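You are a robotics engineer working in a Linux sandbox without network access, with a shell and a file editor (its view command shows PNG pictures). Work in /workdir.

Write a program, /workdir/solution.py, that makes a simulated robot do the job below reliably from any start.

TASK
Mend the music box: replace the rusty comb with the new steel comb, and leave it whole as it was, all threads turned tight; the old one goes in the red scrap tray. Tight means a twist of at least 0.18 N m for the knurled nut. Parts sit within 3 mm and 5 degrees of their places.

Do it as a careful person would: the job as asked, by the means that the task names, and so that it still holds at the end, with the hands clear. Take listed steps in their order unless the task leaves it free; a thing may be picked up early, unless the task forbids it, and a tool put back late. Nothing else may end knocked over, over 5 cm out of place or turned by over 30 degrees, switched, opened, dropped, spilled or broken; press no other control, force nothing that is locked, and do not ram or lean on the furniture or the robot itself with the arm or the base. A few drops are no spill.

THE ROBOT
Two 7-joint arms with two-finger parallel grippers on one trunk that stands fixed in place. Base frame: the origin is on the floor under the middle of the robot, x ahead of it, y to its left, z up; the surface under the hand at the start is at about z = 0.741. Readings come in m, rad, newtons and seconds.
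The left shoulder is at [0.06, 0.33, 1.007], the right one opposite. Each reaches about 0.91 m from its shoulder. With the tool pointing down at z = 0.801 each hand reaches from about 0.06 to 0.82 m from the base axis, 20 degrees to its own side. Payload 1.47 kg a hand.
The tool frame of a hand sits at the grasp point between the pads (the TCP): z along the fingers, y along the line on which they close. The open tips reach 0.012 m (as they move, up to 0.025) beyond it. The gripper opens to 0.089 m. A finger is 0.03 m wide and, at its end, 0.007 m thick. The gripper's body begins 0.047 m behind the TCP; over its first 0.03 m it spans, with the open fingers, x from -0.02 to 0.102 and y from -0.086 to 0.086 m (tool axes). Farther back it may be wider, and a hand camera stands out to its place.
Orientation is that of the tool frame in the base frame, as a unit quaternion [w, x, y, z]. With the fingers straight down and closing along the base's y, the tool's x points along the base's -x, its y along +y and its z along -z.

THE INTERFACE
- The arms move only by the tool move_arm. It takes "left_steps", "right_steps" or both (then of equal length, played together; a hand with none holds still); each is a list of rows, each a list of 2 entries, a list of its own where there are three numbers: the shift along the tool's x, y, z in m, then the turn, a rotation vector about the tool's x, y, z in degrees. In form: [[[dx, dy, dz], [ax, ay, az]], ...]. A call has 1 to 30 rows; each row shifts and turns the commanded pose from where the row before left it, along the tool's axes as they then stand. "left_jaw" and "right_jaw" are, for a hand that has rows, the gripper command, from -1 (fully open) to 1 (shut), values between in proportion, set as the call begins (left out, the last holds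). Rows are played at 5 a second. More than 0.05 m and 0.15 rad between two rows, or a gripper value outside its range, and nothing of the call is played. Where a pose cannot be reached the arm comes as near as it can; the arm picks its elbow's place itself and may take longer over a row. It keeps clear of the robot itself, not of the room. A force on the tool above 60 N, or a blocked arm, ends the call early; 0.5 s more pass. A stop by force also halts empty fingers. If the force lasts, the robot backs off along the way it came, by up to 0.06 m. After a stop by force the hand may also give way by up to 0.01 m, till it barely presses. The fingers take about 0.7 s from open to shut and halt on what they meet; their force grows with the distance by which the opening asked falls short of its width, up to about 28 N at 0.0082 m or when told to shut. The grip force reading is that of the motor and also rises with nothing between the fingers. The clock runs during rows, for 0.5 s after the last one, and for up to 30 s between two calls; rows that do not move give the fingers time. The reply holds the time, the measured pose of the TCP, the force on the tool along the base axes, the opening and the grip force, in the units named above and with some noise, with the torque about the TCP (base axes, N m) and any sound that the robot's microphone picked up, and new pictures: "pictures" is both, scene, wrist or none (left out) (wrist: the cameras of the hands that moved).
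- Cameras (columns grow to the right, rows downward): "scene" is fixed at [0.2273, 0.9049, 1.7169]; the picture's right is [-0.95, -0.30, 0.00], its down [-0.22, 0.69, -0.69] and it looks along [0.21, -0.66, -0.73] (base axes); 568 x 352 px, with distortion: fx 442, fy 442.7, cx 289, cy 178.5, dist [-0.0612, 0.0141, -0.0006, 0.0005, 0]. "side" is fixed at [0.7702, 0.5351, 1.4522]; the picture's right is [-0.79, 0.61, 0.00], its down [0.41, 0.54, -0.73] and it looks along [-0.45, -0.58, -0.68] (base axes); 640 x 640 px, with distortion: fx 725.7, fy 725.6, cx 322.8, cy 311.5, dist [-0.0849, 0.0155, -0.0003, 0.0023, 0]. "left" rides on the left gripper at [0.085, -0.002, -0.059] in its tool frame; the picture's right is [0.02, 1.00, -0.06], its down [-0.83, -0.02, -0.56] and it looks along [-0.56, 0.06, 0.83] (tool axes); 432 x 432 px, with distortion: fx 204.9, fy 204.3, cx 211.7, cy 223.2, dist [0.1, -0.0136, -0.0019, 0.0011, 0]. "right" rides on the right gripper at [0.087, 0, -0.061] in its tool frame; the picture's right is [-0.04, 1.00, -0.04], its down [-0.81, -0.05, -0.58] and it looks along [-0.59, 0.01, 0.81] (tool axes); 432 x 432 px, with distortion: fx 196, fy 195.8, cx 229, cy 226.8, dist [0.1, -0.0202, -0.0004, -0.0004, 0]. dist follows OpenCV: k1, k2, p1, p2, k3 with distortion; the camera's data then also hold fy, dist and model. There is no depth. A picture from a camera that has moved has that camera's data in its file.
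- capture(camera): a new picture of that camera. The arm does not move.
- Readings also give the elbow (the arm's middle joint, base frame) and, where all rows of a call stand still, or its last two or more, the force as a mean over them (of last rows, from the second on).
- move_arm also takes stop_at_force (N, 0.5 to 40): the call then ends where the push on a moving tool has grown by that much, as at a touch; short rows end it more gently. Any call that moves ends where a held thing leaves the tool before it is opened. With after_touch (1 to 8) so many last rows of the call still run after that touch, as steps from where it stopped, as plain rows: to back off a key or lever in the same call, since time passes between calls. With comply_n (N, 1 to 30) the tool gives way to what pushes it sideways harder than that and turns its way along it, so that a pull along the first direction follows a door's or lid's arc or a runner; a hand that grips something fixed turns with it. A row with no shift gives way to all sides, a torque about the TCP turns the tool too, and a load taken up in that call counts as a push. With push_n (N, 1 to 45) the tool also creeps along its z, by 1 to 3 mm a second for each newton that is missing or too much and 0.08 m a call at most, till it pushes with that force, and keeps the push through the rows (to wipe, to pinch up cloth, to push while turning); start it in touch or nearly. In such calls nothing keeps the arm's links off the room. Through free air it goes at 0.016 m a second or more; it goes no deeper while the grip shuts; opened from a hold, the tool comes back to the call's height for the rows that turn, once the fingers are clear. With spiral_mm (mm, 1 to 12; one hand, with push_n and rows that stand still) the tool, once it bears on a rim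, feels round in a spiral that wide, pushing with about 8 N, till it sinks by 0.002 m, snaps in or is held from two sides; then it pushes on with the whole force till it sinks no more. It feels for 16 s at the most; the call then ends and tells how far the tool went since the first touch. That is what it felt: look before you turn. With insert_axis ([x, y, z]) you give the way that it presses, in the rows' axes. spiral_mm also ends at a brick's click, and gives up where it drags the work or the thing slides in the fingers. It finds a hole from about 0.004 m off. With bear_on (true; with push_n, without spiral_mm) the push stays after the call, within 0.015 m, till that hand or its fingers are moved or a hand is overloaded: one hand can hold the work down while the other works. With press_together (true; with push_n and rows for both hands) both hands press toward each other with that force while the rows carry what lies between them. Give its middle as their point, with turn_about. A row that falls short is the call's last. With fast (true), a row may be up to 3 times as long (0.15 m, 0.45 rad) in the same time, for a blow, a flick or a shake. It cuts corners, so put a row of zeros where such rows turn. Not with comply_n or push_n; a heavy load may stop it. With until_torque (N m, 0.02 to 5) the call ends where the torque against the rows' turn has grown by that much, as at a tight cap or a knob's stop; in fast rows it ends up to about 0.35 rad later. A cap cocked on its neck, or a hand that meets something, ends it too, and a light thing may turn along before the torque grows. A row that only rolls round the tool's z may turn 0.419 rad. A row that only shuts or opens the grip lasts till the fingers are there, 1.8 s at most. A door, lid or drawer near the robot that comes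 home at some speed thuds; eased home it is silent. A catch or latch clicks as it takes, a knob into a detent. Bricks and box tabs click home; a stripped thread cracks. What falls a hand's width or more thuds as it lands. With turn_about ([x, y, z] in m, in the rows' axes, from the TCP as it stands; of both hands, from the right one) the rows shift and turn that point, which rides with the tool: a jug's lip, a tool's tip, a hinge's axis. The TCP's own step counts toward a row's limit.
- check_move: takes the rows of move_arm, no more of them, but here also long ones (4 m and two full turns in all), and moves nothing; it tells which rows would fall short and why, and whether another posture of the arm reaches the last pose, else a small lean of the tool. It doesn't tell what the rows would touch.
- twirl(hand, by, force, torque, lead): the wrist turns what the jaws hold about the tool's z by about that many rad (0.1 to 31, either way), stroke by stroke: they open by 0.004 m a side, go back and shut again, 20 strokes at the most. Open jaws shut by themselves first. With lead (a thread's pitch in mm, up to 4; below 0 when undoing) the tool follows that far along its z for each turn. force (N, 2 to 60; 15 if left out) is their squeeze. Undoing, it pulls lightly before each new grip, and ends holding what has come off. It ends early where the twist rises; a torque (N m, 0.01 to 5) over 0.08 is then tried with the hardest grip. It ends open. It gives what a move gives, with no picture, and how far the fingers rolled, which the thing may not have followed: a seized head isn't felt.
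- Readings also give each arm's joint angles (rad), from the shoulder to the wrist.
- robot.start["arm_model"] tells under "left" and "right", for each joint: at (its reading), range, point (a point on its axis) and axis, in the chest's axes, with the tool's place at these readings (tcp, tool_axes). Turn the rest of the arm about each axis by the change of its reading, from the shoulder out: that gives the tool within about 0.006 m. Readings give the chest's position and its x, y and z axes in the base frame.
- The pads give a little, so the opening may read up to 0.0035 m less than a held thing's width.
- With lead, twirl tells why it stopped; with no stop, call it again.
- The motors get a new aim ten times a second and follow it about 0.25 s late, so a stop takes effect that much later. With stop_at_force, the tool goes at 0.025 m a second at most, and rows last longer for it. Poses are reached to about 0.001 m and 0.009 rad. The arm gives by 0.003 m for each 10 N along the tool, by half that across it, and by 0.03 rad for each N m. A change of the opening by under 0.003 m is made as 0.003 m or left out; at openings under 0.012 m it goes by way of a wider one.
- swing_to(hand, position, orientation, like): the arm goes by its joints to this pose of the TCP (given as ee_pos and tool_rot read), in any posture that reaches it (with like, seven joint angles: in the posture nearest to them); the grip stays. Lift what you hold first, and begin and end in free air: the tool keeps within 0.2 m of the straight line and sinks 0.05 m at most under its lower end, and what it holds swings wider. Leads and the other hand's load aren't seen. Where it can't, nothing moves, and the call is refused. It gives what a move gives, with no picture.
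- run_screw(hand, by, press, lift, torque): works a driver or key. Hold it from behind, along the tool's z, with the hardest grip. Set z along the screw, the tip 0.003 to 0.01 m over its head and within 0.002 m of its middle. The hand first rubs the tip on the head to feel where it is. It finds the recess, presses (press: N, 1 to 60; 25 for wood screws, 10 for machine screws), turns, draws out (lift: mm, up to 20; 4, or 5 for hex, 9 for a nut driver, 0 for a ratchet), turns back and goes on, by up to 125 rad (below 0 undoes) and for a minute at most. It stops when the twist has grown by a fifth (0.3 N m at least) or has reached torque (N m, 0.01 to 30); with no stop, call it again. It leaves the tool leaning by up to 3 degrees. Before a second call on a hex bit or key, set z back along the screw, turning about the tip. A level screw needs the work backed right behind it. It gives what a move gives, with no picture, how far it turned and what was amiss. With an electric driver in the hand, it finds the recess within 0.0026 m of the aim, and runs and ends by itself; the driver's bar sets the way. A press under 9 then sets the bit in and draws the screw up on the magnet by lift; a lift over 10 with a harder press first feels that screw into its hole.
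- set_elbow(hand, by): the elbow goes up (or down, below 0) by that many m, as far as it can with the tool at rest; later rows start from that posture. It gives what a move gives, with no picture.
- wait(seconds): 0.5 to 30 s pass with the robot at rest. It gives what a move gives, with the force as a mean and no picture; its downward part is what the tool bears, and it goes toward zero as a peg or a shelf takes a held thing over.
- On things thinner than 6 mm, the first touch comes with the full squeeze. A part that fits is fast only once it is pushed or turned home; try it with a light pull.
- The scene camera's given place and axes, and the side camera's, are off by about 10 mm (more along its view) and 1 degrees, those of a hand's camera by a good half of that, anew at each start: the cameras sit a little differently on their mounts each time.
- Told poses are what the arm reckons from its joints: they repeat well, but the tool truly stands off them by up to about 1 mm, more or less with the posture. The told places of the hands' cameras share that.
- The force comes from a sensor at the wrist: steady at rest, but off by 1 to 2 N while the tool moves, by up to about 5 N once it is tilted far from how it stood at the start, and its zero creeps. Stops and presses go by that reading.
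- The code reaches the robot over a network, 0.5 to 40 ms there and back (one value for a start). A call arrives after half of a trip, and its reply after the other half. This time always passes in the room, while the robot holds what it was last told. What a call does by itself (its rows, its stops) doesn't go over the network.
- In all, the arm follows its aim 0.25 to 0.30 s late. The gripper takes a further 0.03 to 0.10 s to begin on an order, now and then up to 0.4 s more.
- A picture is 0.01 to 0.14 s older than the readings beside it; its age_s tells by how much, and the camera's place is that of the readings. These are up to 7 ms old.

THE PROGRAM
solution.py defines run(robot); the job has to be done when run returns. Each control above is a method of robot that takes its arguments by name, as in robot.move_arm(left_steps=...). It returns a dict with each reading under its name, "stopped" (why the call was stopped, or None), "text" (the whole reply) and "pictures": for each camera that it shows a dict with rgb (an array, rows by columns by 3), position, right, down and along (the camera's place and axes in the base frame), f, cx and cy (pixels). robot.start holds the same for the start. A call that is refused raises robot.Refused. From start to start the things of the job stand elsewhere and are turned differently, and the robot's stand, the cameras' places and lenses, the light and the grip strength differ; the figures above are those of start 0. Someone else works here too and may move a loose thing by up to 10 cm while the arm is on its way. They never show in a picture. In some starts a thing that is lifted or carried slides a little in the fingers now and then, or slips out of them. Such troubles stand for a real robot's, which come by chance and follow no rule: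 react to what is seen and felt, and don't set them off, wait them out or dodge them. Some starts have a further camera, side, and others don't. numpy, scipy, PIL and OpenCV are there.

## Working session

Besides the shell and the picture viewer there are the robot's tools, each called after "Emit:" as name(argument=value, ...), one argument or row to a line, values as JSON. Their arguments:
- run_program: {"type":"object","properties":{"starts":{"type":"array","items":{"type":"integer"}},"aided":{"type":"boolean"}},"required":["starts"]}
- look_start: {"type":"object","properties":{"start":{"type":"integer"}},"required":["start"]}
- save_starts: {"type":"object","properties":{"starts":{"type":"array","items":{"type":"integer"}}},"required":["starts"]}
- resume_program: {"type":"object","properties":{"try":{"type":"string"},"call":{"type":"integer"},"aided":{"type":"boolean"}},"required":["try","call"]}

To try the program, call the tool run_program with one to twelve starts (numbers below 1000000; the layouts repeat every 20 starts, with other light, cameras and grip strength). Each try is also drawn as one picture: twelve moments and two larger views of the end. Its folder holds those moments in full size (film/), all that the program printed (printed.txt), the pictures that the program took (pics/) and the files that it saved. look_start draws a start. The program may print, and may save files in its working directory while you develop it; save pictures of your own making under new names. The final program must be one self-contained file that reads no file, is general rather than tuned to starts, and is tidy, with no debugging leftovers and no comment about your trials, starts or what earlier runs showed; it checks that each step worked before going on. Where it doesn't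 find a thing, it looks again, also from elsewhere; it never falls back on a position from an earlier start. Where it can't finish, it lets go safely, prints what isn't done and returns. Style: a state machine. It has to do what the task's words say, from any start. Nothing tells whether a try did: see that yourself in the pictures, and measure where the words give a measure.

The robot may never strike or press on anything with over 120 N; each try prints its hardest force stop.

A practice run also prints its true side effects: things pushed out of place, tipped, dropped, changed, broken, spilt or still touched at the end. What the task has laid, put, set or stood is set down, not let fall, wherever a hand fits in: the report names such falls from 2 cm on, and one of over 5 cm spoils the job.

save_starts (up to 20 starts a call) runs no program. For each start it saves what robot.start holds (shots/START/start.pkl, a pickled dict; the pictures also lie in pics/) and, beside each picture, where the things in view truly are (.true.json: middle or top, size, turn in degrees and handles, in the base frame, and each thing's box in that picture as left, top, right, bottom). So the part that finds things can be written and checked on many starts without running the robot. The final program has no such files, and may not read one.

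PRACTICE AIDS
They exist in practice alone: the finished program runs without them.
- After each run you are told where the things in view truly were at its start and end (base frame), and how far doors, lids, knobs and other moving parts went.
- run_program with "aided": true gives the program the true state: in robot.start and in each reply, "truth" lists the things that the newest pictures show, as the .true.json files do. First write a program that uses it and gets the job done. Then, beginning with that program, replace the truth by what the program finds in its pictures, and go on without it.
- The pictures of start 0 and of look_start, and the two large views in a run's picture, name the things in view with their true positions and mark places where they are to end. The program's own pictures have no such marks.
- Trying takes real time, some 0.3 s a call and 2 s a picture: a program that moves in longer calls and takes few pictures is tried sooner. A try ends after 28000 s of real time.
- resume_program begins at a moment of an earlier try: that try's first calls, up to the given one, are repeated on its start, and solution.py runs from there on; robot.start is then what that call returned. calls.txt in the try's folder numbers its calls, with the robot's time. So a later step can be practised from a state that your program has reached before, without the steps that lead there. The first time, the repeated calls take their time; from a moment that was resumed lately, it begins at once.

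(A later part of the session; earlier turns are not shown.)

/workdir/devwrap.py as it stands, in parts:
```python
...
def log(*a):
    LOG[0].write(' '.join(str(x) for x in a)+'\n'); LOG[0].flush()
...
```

```bash
cd /workdir
cat > sm.py <<'E'
import sys,re,glob
for d in sorted(glob.glob('runs/'+sys.argv[1].replace(':','_start')+('' if ':' in sys.argv[1] else '*'))):
    o=[];n=0;lo=int(sys.argv[2]) if len(sys.argv)>2 else 0
    for l in open(d+'/log.txt'):
        l=l.rstrip(); m=re.match(r'\s+#(\d+)',l)
        if m: n=int(m[1])
        if n<lo or not(l.startswith(('SAY','NOTE','  File')) or 'Error' in l): continue
        if re.match(r'NOTE rise -?[01]\.',l) or l.endswith('carry: D') or (l.startswith('SAY') and ':' not in l and l.endswith(('aside','studs','tray'))): continue
        l=re.sub(r'^(SAY|NOTE) ','',l); l=re.sub(r'stopped in row \d+ \((\w)\w+ hand\):',r'(\1)',l); l=re.sub(r'; the commanded.*','',l); l=re.sub('Not done.*','NOT DONE',l)
        l=re.sub(r' +',' ',l.replace('the ','').replace('0.','.')).replace('[ ','[').replace('. ',' ').replace('.]',']')
        o.append('%d %s'%(n,l[:90]))
    print('==',d[5:],'|'.join(o))
E
python3 sm.py 023
```

```text
== 023_start1 60 drop left nut [4 56]|76 hunt6 [8 162 6] t0 c.47 e.12 off 2 t0|82 hunt12 [7 161 7] t0 c.58 e.14 off 1 t0|143 drop right nut [-37 -65]|159 hunt6 [-77 -72 7] t180 c.57 e.16 off 2 t180|165 hunt12 [-76 -72 8] t180 c.70 e.18 off 1 t180|190 hand_over|238 drop clamp bar [-18 93]|254 hunt6 [-21 94 39] t180 c.62 e.44 off 1 t0|260 hunt12 [-21 94 39] t180 c.39 e.44 off 1 t0|296 drop rusty comb [-6 -119]|315 hunt6 [13 -159 24] t20 c.41 e.28 off 2 t20|324 hunt12 [14 -159 25] t20 c.60 e.34 off 1 t20|380 drop steel comb [-43 14]|396 hunt6 [-129 20 5] t0 c1.02 e.61 off 1 t0|402 hunt12 [-129 19 5] t0 c.98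 e.58 off 1 t0|455 drop clamp bar [13 -61]|471 hunt6 [37 -158 22] t158 c.34 e.24 off 2 t159|481 hunt12 [37 -158 23] t159 c.55 e.33 off 1 t159|534 grope True 1|573 drop left nut [-43 82]|589 hunt6 [-339 -158 88] t90 c.02 e.02 off 421 t0|595 hunt12 [-5 172 65] t180 c.40 e-.05 off 418 t0|597 hunt1 [17 225 24] t145 c1.33 e.04 off 464 t0|599 hunt1 [-35 175 14] t131 c1.24 e.06 off 424 t0|605 hunt6 [-8 182 21] t180 c1.20 e-.05 off 425 t0|607 hunt1 [-75 -40 50] t116 c1.13 e.10 off 246 t0|609 hunt1 [-71 113 89] t107 c1.15 e.09 off 384 t0|611 hunt1 [81 -67 115] t147 c1.30 e.06 off 200 t0|613 hunt1 [110 24 123] t162 c1.19 e.09 off 288 t0|615 hunt1 [-56 251 17] t180 c1.16 e.05 off 502 t0|620 hunt1 [97 -77 77] t121 c1.04 e.13 off 176 t0|626 hunt6 [133 -94 9] t154 c1.26 e.00 off 156 t0|630 grasp: left nut isn't between fingers|650 hunt6 [-19 -381 10] t90 c.12 e.04 off 169 t0|659 hunt12 [94 -171 31] t180 c.49 e-.02 off 74 t0|661 hunt1 [133 -100 31] t141 c1.27 e.04 off 153 t0|663 hunt1 [66 -164 13] t133 c1.15 e.08 off 73 t0|669 hunt6 [81 -177 21] t180 c1.31 e-.05 off 62 t0|671 hunt1 [126 -26 17] t142 c1.25 e.07 off 218 t0|677 hunt6 [144 -83 25] t180 c1.28 e-.03 off 172 t0|679 hunt1 [-15 162 35] t117 c1.25 e.06 off 408 t0|681 hunt1 [169 -181 127] t117 c1.30 e.07 off 166 t0|683 hunt1 [166 -49 57] t130 c1.29 e.07 off 217 t0|688 hunt1 [212 119 48] t111 c1.04 e.10 off 385 t0|692 hunt1 [363 -346 14] t134 c1.16 e.10 off 315 t0|698 hunt6 [374 -346 6] t180 c1.16 e-.01 off 326 t0|703 grasp: left nut isn't between fingers|722 hunt6 [-16 -391 12] t90 c.12 e.04 off 176 t0|731 hunt12 [375 -349 7] t180 c.55 e-.01 off 328 t0|733 hunt1 [373 -345 22] t148 c1.27 e.10 off 325 t0|735 hunt1 [376 -345 17] t154 c1.26 e.10 off 327 t0|741 hunt6 [374 -344 6] t180 c1.13 e.00 off 325 t0|746 grasp: left nut isn't between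 fingers|765 hunt6 [-19 -376 11] t90 c.16 e.04 off 164 t0|774 hunt12 [375 -345 6] t180 c.55 e-.00 off 326 t0|776 hunt1 [375 -347 14] t146 c1.29 e.07 off 327 t0|782 hunt6 [379 -361 7] t180 c1.13 e-.00 off 335 t0|788 grasp: left nut isn't between fingers|807 hunt6 [-19 -380 13] t90 c.08 e.04 off 168 t0|816 hunt12 [373 -341 6] t180 c.56 e-.00 off 324 t0|818 hunt1 [374 -346 10] t158 c1.25 e.11 off 326 t0|824 hunt6 [376 -352 7] t180 c1.15 e-.01 off 330 t0|828 grasp: left nut isn't between fingers|847 hunt6 [-20 -378 11] t90 c.14 e.04 off 167 t0|856 hunt12 [375 -344 7] t180 c.54 e-.00 off 326 t0|858 hunt1 [372 -345 17] t160 c1.27 e.10 off 324 t0|864 hunt6 [378 -358 6] t180 c1.15 e-.00 off 334 t0|868 grasp: left nut isn't between fingers|887 hunt6 [-20 -375 11] t90 c.19 e.04 off 164 t0|896 hunt12 [375 -346 6] t180 c.56 e-.00 off 326 t0|898 hunt1 [372 -351 36] t144 c1.27 e.09 off 327 t0|900 hunt1 [376 -346 22] t158 c1.24 e.09 off 328 t0|902 hunt1 [182 -293 121] t151 c1.11 e.11 off 172 t0|904 hunt1 [209 -126 80] t117 c1.32 e.08 off 193 t0|906 hunt1 [383 -370 34] t171 c1.16 e.13 off 344 t0|908 hunt1 [327 -257 19] t150 c1.30 e.02 off 261 t0|914 hunt6 [292 -180 18] t180 c1.20 e-.05 off 232 t0|916 hunt1 [446 -184 80] t141 c1.29 e.06 off 389 t0|919 hunt1 [353 -715 51] t180 c1.21 e.19 off 559 t0|919 left nut isn't in sight|919 NOT DONE
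== 023_start13 53 drop left nut [-18 41]|69 hunt6 [-190 36 6] t180 c.52 e.13 off 2 t180|75 hunt12 [-188 35 8] t180 c.70 e.17 off 1 t180|100 hand_over|108 hand_over: left nut isn't seen in other hand|128 hunt6 [-188 36 7] t180 c.50 e.13 off 2 t180|134 hunt12 [-187 36 8] t180 c.70 e.17 off 0 t180|141 hand_over|201 drop right nut [ -36]|217 hunt6 [4 -67 43] t180 c.38 e.13 off 1 t180|223 hunt12 [4 -66 43] t180 c.20 e.13 off 1 t180|223 drag|227 drag: right nut had to be slid clear|243 hunt6 [2 -68 44] t180 c.40 e.13 off 0 t180|249 hunt12 [2 -68 44] t180 c.19 e.14 off 1 t180|249 drag|253 drag: right nut had to be slid clear|273 hunt6 [2 -69 43] t180 c.35 e.14 off 1 t180|279 hunt12 [3 -69 44] t180 c.20 e.13 off 1 t180|279 drag|284 drag: right nut had to be slid clear|304 hunt6 [-2 -77 43] t180 c.38 e.16 off 1 t180|310 hunt12 [-2 -77 43] t180 c.19 e.15 off 1 t180|315 hand_over|362 drop clamp bar [-6 1]|378 hunt6 [-105 3 3] t180 c1.09 e.50 off 2 t0|384 hunt12 [-104 3 3] t180 c1.12 e.52 off 1 t0|403 locate: arm fell short of its aim|408 recover: arm fell short of its aim|413 recover: arm fell short of its aim|418 recover: arm fell short of its aim|423 recover: arm fell short of its aim|428 recover: arm fell short of its aim|433 recover: arm fell short of its aim|438 recover: arm fell short of its aim|443 recover: arm fell short of its aim|448 recover: arm fell short of its aim|453 recover: arm fell short of its aim|458 recover: arm fell short of its aim|463 recover: arm fell short of its aim|468 recover: arm fell short of its aim|473 recover: arm fell short of its aim|473 NOT DONE|475 give_up: arm fell short of its aim|475 NOT DONE|477 give_up: arm fell short of its aim|477 NOT DONE|479 give_up: arm fell short of its aim
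== 023_start17 27 rise -1.8|61 drop left nut [-18 13]|77 hunt6 [24 39 60] t79 c-.11 e.07 off 83 t0|83 hunt12 [35 21 48] t90 c-.10 e.06 off 77 t0|85 hunt1 [4 -106 125] t90 c1.25 e.04 off 80 t0|87 hunt1 [99 -13 90] t149 c1.28 e.04 off 101 t0|89 hunt1 [-103 -136 110] t148 c1.29 e.04 off 146 t0|91 hunt1 [65 153 22] t122 c1.12 e.14 off 210 t0|109 hunt1 [47 -162 82] t141 c1.21 e.08 off 134 t0|111 hunt1 [195 77 15] t140 c.89 e.11 off 236 t0|117 hunt1 [-105 202 18] t180 c.28 e.18 off 269 t0|121 hunt1 [31 -170 33] t141 c1.28 e.04 off 147 t0|121 left nut isn't in sight|121 NOT DONE
== 023_start2 27 rise 8.0|72 drop left nut [-3 38]|88 hunt6 [-55 36 7] t174 c.69 e.28 off 98 t1|95 hunt12 [-55 36 7] t180 c.59 e.24 off 98 t1|95 drag|100 drag: left nut had to be slid clear|116 hunt6 [-74 26 7] t180 c.71 e.27 off 0 t180|122 hunt12 [-74 27 7] t180 c.77 e.26 off 0 t180|147 hand_over|222 drop right nut [-25 -4]|238 hunt6 [-133 33 6] t180 c.47 e.26 off 1 t180|244 hunt12 [-133 33 7] t180 c.66 e.25 off 1 t180|249 hand_over|296 drop clamp bar [-5 -1]|312 hunt6 [-151 -3 3] t0 c.78 e.45 off 173 t0|321 hunt12 [-152 -2 2] t180 c.96 e.44 off 174 t0|350 drop rusty comb [4 -48]|370 hunt6 [28 -55 47] t23 c.42 e.35 off 57 t0|376 hunt12 [0 -51 58] t157 c.02 e.31 off 53 t0|376 drag|378 drag: rusty comb had to be slid clear|394 hunt6 [28 -55 46] t24 c.42 e.35 off 57 t0|400 hunt12 [28 -55 47] t23 c.22 e.37 off 57 t0|400 drag|404 drag: rusty comb had to be slid clear|424 hunt6 [28 -55 47] t21 c.43 e.33 off 57 t0|430 hunt12 [28 -55 47] t22 c.21 e.37 off 57 t0|430 drag|434 drag: rusty comb had to be slid clear|454 hunt6 [28 -55 47] t22 c.45 e.34 off 57 t0|460 hunt12 [28 -55 47] t22 c.22 e.38 off 57 t0|460 drag|464 drag: rusty comb had to be slid clear|484 hunt6 [28 -58 46] t22 c.46 e.36 off 60 t0|490 hunt12 [28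 -58 46] t22 c.23 e.38 off 60 t0|490 drag|494 drag: rusty comb had to be slid clear|514 hunt6 [28 -58 46] t23 c.45 e.34 off 60 t0|520 hunt12 [28 -58 46] t22 c.23 e.37 off 60 t0|520 drag|524 drag: rusty comb had to be slid clear|544 hunt6 [27 -58 47] t23 c.44 e.35 off 60 t0|550 hunt12 [27 -59 46] t22 c.22 e.38 off 61 t0|550 drag|554 drag: rusty comb had to be slid clear|574 hunt6 [28 -59 47] t22 c.44 e.35 off 61 t0|580 hunt12 [28 -59 46] t22 c.22 e.37 off 61 t0|580 drag|584 drag: rusty comb had to be slid clear|604 hunt6 [14 -81 46] t23 c.63 e.35 off 81 t0|610 hunt12 [13 -81 47] t22 c.36 e.36 off 82 t0|682 drop steel comb [-6 81]|698 hunt6 [-4 162 19] t16 c.69 e.41 off 234 t0|704 hunt12 [-3 163 19] t16 c.89 e.44 off 233 t0|781 drop clamp bar [-29 -24]|797 hunt6 [-112 -50 2] t0 c.90 e.46 off 2 t180|806 hunt12 [-113 -49 2] t180 c.92 e.43 off 2 t180|864 drop left nut [-29 32]|884 hunt6 [16 91 35] t180 c.84 e-.02 off 292 t0|890 hunt12 [-15 93 35] t180 c.27 e.03 off 300 t0|896 hunt12 [-17 88 38] t104 c.12 e.08 off 296 t0|898 hunt1 [-45 -94 29] t82 c.40 e.25 off 144 t0|904 hunt6 [-64 -113 6] t180 c1.28 e-.06 off 144 t0|912 grasp: left nut isn't between fingers|931 hunt6 [15 91 35] t180 c.85 e-.02 off 292 t0|937 hunt12 [-15 93 35] t180 c.30 e.03 off 300 t0|946 hunt12 [-86 -158 110] t90 c.08 e.03 off 158 t90|948 hunt1 [-66 -142 23] t90 c.39 e.24 off 132 t0|950 hunt1 [-83 34 115] t131 c.61 e.21 off 289 t0|952 hunt1 [-122 56 105] t63 c.24 e.21 off 323 t0|954 hunt1 [-130 -20 99] t132 c.28 e.32 off 263 t90|956 hunt1 [-85 -164 71] t62 c.52 e.25 off 132 t90|958 hunt1 [129 -205 37] t98 c.59 e.44 off 82 t0|960 search_table: arm fell short of its aim|965 recover: arm fell short of its aim|970 recover: arm fell short of its aim|975 recover: arm fell short of its aim|980 recover: arm fell short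 of its aim|985 recover: arm fell short of its aim|990 recover: arm fell short of its aim|995 recover: arm fell short of its aim|1000 recover: arm fell short of its aim|1005 recover: arm fell short of its aim|1010 recover: arm fell short of its aim|1015 recover: arm fell short of its aim|1020 recover: arm fell short of its aim|1020 NOT DONE|1022 give_up: arm fell short of its aim|1022 NOT DONE|1024 give_up: arm fell short of its aim|1024 NOT DONE|1026 give_up: arm fell short of its aim
== 023_start3 27 rise 3.5|68 drop left nut [11 -24]|84 hunt6 [30 -2 67] t180 c.66 e.19 off 2 t180|90 hunt12 [30 -3 68] t180 c.33 e.17 off 1 t180|90 drag|95 drag: left nut had to be slid clear|111 hunt6 [29 21 68] t180 c.70 e.18 off 2 t180|117 hunt12 [29 21 67] t180 c.34 e.16 off 2 t180|117 drag|121 drag: left nut had to be slid clear|141 hunt6 [24 43 67] t180 c.36 e.16 off 2 t180|147 hunt12 [24 42 68] t180 c.17 e.17 off 1 t180|147 drag|152 drag: left nut had to be slid clear|173 hunt6 [31 99 46] t0 c.43 e.11 off 2 t0|179 hunt12 [31 99 46] t0 c.21 e.11 off 1 t0|242 drop right nut [-8 -41]|258 hunt6 [-112 -26 9] t180 c.49 e.19 off 150 t1|264 hunt12 [-112 -26 9] t180 c.64 e.19 off 150 t1|289 hand_over|334 drop clamp bar [2 10]|350 hunt6 [1 192 4] t0 c.74 e.38 off 1 t0|356 hunt12 [1 192 3] t0 c.97 e.45 off 2 t0|383 drop rusty comb [-6 -35]|403 hunt6 [36 -39 53] t23 c.27 e.36 off 2 t23|409 hunt12 [3 -35 68] t22 c-.02 e.33 off 34 t23|409 drag|414 drag: rusty comb had to be slid clear|430 hunt6 [31 -72 54] t24 c.50 e.36 off 3 t23|436 hunt12 [-2 -69 68] t21 c.02 e.33 off 33 t23|436 drag|440 drag: rusty comb had to be slid clear|460 hunt6 [-2 -71 66] t161 c.02 e.32 off 34 t22|466 hunt12 [30 -75 53] t24 c.27 e.35 off 3 t22|466 drag|470 drag: rusty comb had to be slid clear|490 hunt6 [18 -108 53] t20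 c.68 e.37 off 2 t20|496 hunt12 [17 -108 53] t21 c.46 e.41 off 2 t20|510 scrap: rusty comb found no level place|561 drop steel comb [-38 13]|577 hunt6 [-131 12 3] t164 c1.01 e.44 off 2 t164|583 hunt12 [-132 12 3] t165 c1.15 e.47 off 2 t164|583 drag|583 steel comb can't be reached|583 NOT DONE
== 023_start8 78 drop left nut [-34 -18]|94 hunt6 [-81 -17 14] t159 c.88 e.14 off 3 t49|100 hunt12 [-79 -18 11] t46 c.60 e.18 off 1 t49|193 drop right nut [1 -17]|209 hunt6 [1 -17 83] t0 c.05 e.12 off 2 t0|215 hunt12 [1 -17 84] t0 c.01 e.11 off 2 t0|221 hunt12 [1 -17 84] t0 c.00 e.11 off 2 t0|223 hunt1 [-20 81 114] t79 c.52 e.16 off 104 t0|225 hunt1 [-122 -80 40] t113 c.42 e.21 off 146 t0|227 hunt1 [-126 -100 30] t151 c1.22 e.08 off 162 t0|229 hunt1 [70 179 9] t180 c1.29 e-.03 off 221 t0|235 hunt6 [56 168 59] t133 c.62 e.02 off 195 t0|238 hunt1 [30 -170 100] t139 c1.23 e.08 off 156 t0|240 hunt1 [244 -54 93] t149 c1.14 e.10 off 159 t0|242 hunt1 [-49 117 137] t90 c1.29 e.05 off 151 t0|247 hunt1 [-89 -438 45] t126 c.60 e.19 off 416 t0|247 right nut isn't in sight|247 NOT DONE
```

```bash
cd /workdir && ls && wc -l src/*.py && cat src/a_geom.py src/c_arm.py
```

```text
__pycache__
an12.py
ba0.py
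build.py
cal.pkl
cal2.pkl
cases.pkl
cases.py
dev0.py
dev_solution.py
devwrap.py
drop_data.py
drop_test.py
ed.py
geo0.py
geo1.py
jam_test.py
lv.py
mock.py
mont.py
pics
prog.py
runs
shots
slips.py
sm.py
solution.py
src
src_v1b
start0
sv.pkl
sv_data.py
t1.py
t10.py
t11.py
t12.py
t13.py
t14.py
t15.py
t16.py
t17.py
t18.py
t19.py
t2.py
t3.py
t3b.py
t4.py
t5.py
t6.py
t7.py
t8.py
t9.py
t_common.py
tw.py
v
v1_prog.py
vis0.py
vw.py
  176 src/a_geom.py
  322 src/b_vision.py
  168 src/b_vision2.py
  193 src/c_arm.py
  236 src/d_world.py
  921 src/e_job.py
 2016 total
"""Mends the music box: nuts, clamp bar and rusty comb off, steel comb, bar and nuts on.

The hand cameras find the things and are calibrated on the box itself. Every part goes
through the same states (locate, grasp, carry, place, verify), and a part that is lost or
has been moved is searched for and taken up again.
"""
import re
from itertools import product

import cv2
import numpy as np
from scipy import fft
from scipy.ndimage import maximum_filter1d
from scipy.optimize import least_squares
from scipy.spatial.transform import Rotation

UP = np.array([0.0, 0.0, 1.0])
TABLE_GUESS = 0.741


# ---------------------------------------------------------------- geometry

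def turn(vector):
    return cv2.Rodrigues(np.asarray(vector, float))[0]


def wrap(angle):
    return (angle + np.pi) % (2 * np.pi) - np.pi


def heading(angle):
    return np.array([np.cos(angle), np.sin(angle), 0.0])


def norm(vectors):
    return np.linalg.norm(vectors, axis=-1)


def unit(vectors):
    return vectors / (norm(vectors)[..., None] + 1e-12)


class Pose:
    """A place and an orientation; calling it maps points from its frame to the outer one."""

    def __init__(self, p=(0.0, 0.0, 0.0), R=np.eye(3)):
        self.p, self.R = np.array(p, float), R

    @classmethod
    def level(cls, p, yaw):
        return cls(p, turn(UP * yaw))

    def __call__(self, points):
        return np.asarray(points) @ self.R.T + self.p

    def __matmul__(self, inner):
        return Pose(self(inner.p), self.R @ inner.R)

    def inside(self, points):
        return (np.asarray(points) - self.p) @ self.R

    def inverse(self):
        return Pose(-self.p @ self.R, self.R.T)

    def shifted(self, by):
        return Pose(self.p + by, self.R)

    def nudged(self, step):
        """Shifted by step[:3] and turned by step[3:], both in the outer frame."""
        return Pose(self.p + step[:3], turn(step[3:6]) @ self.R)

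    @property
    def yaw(self):
        return np.arctan2(-self.R[0, 1], self.R[1, 1])

    @property
    def tilt(self):
        return np.arccos(np.clip(self.R[2, 2], -1, 1))


def blocks(*spans):
    """Boxes given as (x0, x1, y0, y1, z0, z1), as an array of low and high corners."""
    return np.array(spans, float).reshape(-1, 3, 2).transpose(0, 2, 1)


def corners(solid):
    return np.array([list(product(*block.T)) for block in solid])


def skin(solid, spacing=0.006):
    """Points on the top and bottom faces of the blocks."""
    points = []
    for low, high in solid:
        counts = np.ceil((high - low)[:2] / spacing).astype(int) + 1
        spans = [np.linspace(low[k], high[k], counts[k]) for k in (0, 1)] + [[low[2], high[2]]]
        points.append(np.stack(np.meshgrid(*spans), -1).reshape(-1, 3))
    return np.concatenate(points)


def gap(pose, solid, points):
    """The distance of each point from the blocks of a solid."""
    local = pose.inside(points)[..., None, :]
    return norm(np.maximum(np.maximum(solid[:, 0] - local, local - solid[:, 1]), 0)).min(-1)


def grown(solid, by):
    return solid + [[-by], [by]]


def first_hit(eye, rays, pose, solid):
    """How far rays from the eye go, in their own lengths, till they meet the solid."""
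    start, rays = pose.inside(eye), rays @ pose.R
    rays = np.where(np.abs(rays) < 1e-9, 1e-9, rays)
    hit = np.full(rays.shape[:-1], np.inf)
    for low, high in solid:
        a, b = (low - start) / rays, (high - start) / rays
        enter, leave = np.minimum(a, b).max(-1), np.maximum(a, b).min(-1)
        hit = np.where((enter < leave) & (leave > 0), np.minimum(hit, enter), hit)
    return hit


# ---------------------------------------------------------------- shapes
# Metres, for a box of nominal size; box and parts share one scale, measured at the start.
# The box's frame is on the table midway between the studs, x toward the cylinder.
# A part's frame is at the middle of its underside (the comb's: of its spine), y along it.

STUD_Y, STUD_TIP, PLATE_TOP, BOX_MIDDLE = 0.034, 0.087, 0.0333, 0.031
COMB_SEAT, BAR_SEAT, NUT_SEAT, NUT_TOP = 0.053, 0.065, 0.074, 0.090
PLATE = (-0.0278, 0.0888, -0.113, 0.113)
BOX_SOLID = blocks((-0.044, 0.106, -0.13, 0.13, 0, 0.021),
                   (-0.035, 0.097, -0.121, 0.121, 0.01, PLATE_TOP),
                   (-0.011, 0.011, -0.053, 0.053, 0.025, 0.053),
                   (0.043, 0.083, -0.08, 0.113, PLATE_TOP, 0.068),
                   (0.051, 0.075, -0.08, 0.113, 0.06, 0.077),
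                   (0.05, 0.075, -0.116, -0.08, PLATE_TOP, 0.087),
                   (-0.003, 0.003, STUD_Y - 0.003, STUD_Y + 0.003, 0.053, STUD_TIP),
                   (-0.003, 0.003, -STUD_Y - 0.003, -STUD_Y + 0.003, 0.053, STUD_TIP))
TRAY_RIM, TRAY_FLOOR = 0.021, 0.004
FINGER_TIP = 0.0247


def finger_tip(opening):
    return np.interp(opening, [0.03, 0.045, 0.067, 0.089], [FINGER_TIP, 0.0232, 0.0195, 0.012])


def hand_solid(opening):
    """Fingers, links, knuckles, palm, wrist and camera, in the tool frame."""
    half, tip = opening / 2, finger_tip(opening)
    sides = [(-0.015, 0.015, half, half + 0.008, tip - 0.02, tip),
             (-0.016, 0.016, half, half + 0.014, tip - 0.04, tip - 0.02),
             (-0.018, 0.018, half, half + 0.026, tip - 0.06, tip - 0.04),
             (-0.02, 0.02, half, half + 0.042, -0.1, tip - 0.06)]
    mirrored = [(x0, x1, -y1, -y0, z0, z1) for x0, x1, y0, y1, z0, z1 in sides]
    return blocks(*sides, *mirrored, (-0.02, 0.02, -0.05, 0.05, -0.08, -0.047),
                  (-0.045, 0.045, -0.058, 0.058, -0.3, -0.077),
                  (0.062, 0.108, -0.025, 0.025, -0.11, -0.046))


def rectangle(x0, x1, y0, y1, z, spacing=0.004):
    """An outline: rows of a point and its outward normal."""
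    rows = []
    for a, b in (((x0, y0), (x1, y0)), ((x1, y0), (x1, y1)), ((x1, y1), (x0, y1)), ((x0, y1), (x0, y0))):
        a, b = np.array([*a, z]), np.array([*b, z])
        count = int(norm(b - a) / spacing)
        normal = np.cross(unit(b - a), UP)
        rows += [np.r_[a + (b - a) * (k + 0.5) / count, normal] for k in range(count)]
    return np.array(rows)


def circle(x, y, z, radius, count):
    normals = np.array([heading(2 * np.pi * k / count) for k in range(count)])
    return np.hstack([[x, y, z] + radius * normals, normals])


def scaled(outline, scale):
    return np.hstack([outline[:, :3] * scale, outline[:, 3:]])


# ---------------------------------------------------------------- arms
# An aim is the tool's x, y, z, its yaw, and its lean from straight down (a turn about x and y).

DOWN = np.diag([-1.0, 1.0, -1.0])
WRIST = 0.25
STILL = [[0.0, 0.0, 0.0], [0.0, 0.0, 0.0]]


class Setback(Exception):
    """A step didn't work out; the job looks again and goes on."""


class GiveUp(Exception):
    """The job can't be finished."""


def lean(aim):
    return turn([*aim[4:], 0])


def tool_pose(aim):
    return Pose(aim[:3], lean(aim) @ turn(UP * aim[3]) @ DOWN)


def raised(aim, by):
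    return aim + np.r_[UP * by, 0, 0, 0]


def drawn_back(aim, by):
    return aim - np.r_[tool_pose(aim).R[:, 2] * by, 0, 0, 0]


class Arm:
    """One arm. Rows count from the commanded pose, so that pose is kept here as aim."""

    def __init__(self, robot, side):
        self.robot, self.side = robot, side
        self.sign = 1 if side == "left" else -1
        self.shoulder = np.array([0.06, 0.33 * self.sign, 1.007])
        self.elbow = np.array([0.08, 0.42 * self.sign, 1.27])
        self.mount = PLAIN_MOUNT.copy()
        self.calibrated = False
        self.reply = robot.start
        self.posture = self.read("joint angles")
        self.aim = self.measured()

    def read(self, name):
        return np.array(self.reply[f"{self.side}_{name}"])

    @property
    def tool(self):
        w, x, y, z = self.read("tool_rot")
        return Pose(self.read("ee_pos"), Rotation.from_quat([x, y, z, w]).as_matrix())

    @property
    def opening(self):
        return float(self.read("grip_width"))

    @property
    def stopped(self):
        return self.reply["stopped"] or ""

    def forearm(self, aim):
        """About the forearm's direction, as it is with the tool's lean taken out."""
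        return unit(drawn_back(aim, WRIST)[:3] - self.elbow) @ lean(aim)

    def twist(self, aim):
        """The wrist's turn from the one yaw that it can't take."""
        x, y, _ = self.forearm(aim)
        return self.sign * (aim[3] - np.arctan2(y, x))

    def twisted(self, aim, twist):
        return aim + [0, 0, 0, self.sign * (twist - self.twist(aim)), 0, 0]

    def aim_at(self, tool, twist=np.pi):
        """The aim for a tool pose, its yaw unwrapped around the given twist of the wrist."""
        swing = unit(np.cross(tool.R[:, 2], UP)) * (np.pi - tool.tilt)
        aim = np.r_[tool.p, Pose(R=turn(-swing) @ tool.R).yaw, swing[:2]]
        return self.twisted(aim, twist + wrap(self.twist(aim) - twist))

    def measured(self):
        return self.aim_at(self.tool, self.read("joint angles")[6] + np.pi)

    def reaches(self, aim, spare=0.0):
        wrist = drawn_back(aim, WRIST)[:3] - self.shoulder
        out, leaning = norm(wrist[:2]), norm(aim[4:])
        return (out > 0.2 and np.hypot(out - 0.076, wrist[2]) < 0.62 and self.forearm(aim)[2] > -0.87
                and abs(self.twist(aim) - np.pi) < 2.75 - 0.4 * leaning - spare)

    def upright(self, point, yaw):
        """An aim pointing down at a point, as near to the yaw as the wrist allows."""
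        aim = np.r_[point, yaw, 0, 0]
        return self.twisted(aim, np.clip(self.twist(aim) % (2 * np.pi), 0.5, 2 * np.pi - 0.5))

    def play(self, rows, opening=None, **options):
        if opening is not None:
            options[f"{self.side}_jaw"] = float(np.clip(1 - 2 * opening / 0.089, -1, 1))
        self.reply = self.robot.move_arm(**{f"{self.side}_steps": rows}, **options)

    def pause(self, rows=1, opening=None, **options):
        self.play([STILL] * rows, opening, **options)

    def follow(self, aims, step=0.03, opening=None, stop_at_force=None):
        """Goes through the aims in straight lines. Gives False if it stopped at a touch."""
        path = [self.aim]
        for aim in aims:
            change = aim - path[-1]
            count = int(np.ceil(max(norm(change[:3]) / step, np.abs(change[3:]).sum() / 0.14, 1)))
            path += list(np.linspace(path[-1], aim, count + 1)[1:])
        options = {"stop_at_force": stop_at_force} if stop_at_force else {}
        for first in range(0, len(path) - 1, 30):
            part = path[first:first + 31]
            poses = [tool_pose(aim) for aim in part]
            moves = [a.inverse() @ b for a, b in zip(poses, poses[1:])]
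            self.play([[m.p.tolist(), Rotation.from_matrix(m.R).as_rotvec(degrees=True).tolist()]
                       for m in moves], opening, **options)
            self.aim, opening = part[-1], None
            if self.stopped:
                self.take_up(part)
                if stop_at_force and "force on the tool changed" in self.stopped:
                    return False
                raise Setback(self.stopped)
            if self.astray():
                self.pause(2)
                if self.astray():
                    self.aim = self.measured()
                    raise Setback("the arm fell short of its aim")
        return True

    def roll(self, yaw, step=0.4):
        """Turns the tool about its own axis."""
        count = max(int(np.ceil(abs(yaw - self.aim[3]) / step)), 1)
        self.play([[STILL[0], [0.0, 0.0, float(np.degrees(self.aim[3] - yaw)) / count]]] * count)
        self.aim = self.measured() if self.stopped else np.r_[self.aim[:3], yaw, self.aim[4:]]

    def astray(self):
        error = self.measured() - self.aim
        return norm(error[:3]) > 0.008 or norm(error[3:]) > 0.04

    def take_up(self, path):
        """After a stop, the commanded pose is where the tool got to on its path."""
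        here = self.measured()
        line = np.concatenate([np.linspace(a, b, 40) for a, b in zip(path, path[1:])])
        off = norm((line - here) * [1, 1, 1, 0.2, 0.2, 0.2])
        self.aim = line[off.argmin()] if off.min() < 0.003 else here

    def glide(self, aims, step=0.02, opening=None):
        """Goes through free air, where what error is left shows how the commanded pose has drifted."""
        self.follow(aims, step, opening)
        error = self.measured() - self.aim
        self.aim = self.aim + 0.6 * error
        return error

    def settle(self, aim):
        for _ in range(3):
            error = self.glide([aim], 0.01)
            if norm(error[:3]) < 0.0008 and norm(error[3:]) < 0.01:
                break

    def feel(self, aim, force, step=0.002):
        """Moves gently toward an aim; gives True if it touched something on the way."""
        return not self.follow([aim], step=step, stop_at_force=force)

    def drag(self, shift, push):
        """Moves sideways, bearing down all the way."""
        count = int(np.clip(norm(shift) / 0.002, 5, 30))
        self.play([STILL] * 3, push_n=push)
        self.play([[(shift @ self.tool.R / count).tolist(), STILL[1]]] * count, push_n=push, stop_at_force=10)
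        self.aim = self.measured()

    def force(self):
        self.pause(3)
        return self.read("mean force")

    def look(self):
        self.pause(pictures="wrist")
        return View(self.reply["pictures"][self.side], self.mount, self.tool, self.opening)

    def unwind(self):
        """Brings the shoulder back to its first posture, where passing its dead point has wound it up."""
        if np.abs(self.read("joint angles") - self.posture)[[0, 2, 4]].max() > 1.2:
            like = [*self.posture[:6], self.read("joint angles")[6]]
            self.reply = self.robot.swing_to(hand=self.side, position=self.read("ee_pos").tolist(),
                                             orientation=self.read("tool_rot").tolist(), like=list(map(float, like)))
            self.aim = self.measured()

    def twirl(self, by, **options):
        """Gives how far the fingers rolled."""
        self.reply = self.robot.twirl(hand=self.side, by=by, force=20, **options)
        self.aim = self.measured()
        return abs(self.reply.get("fingers rolled", by))
```

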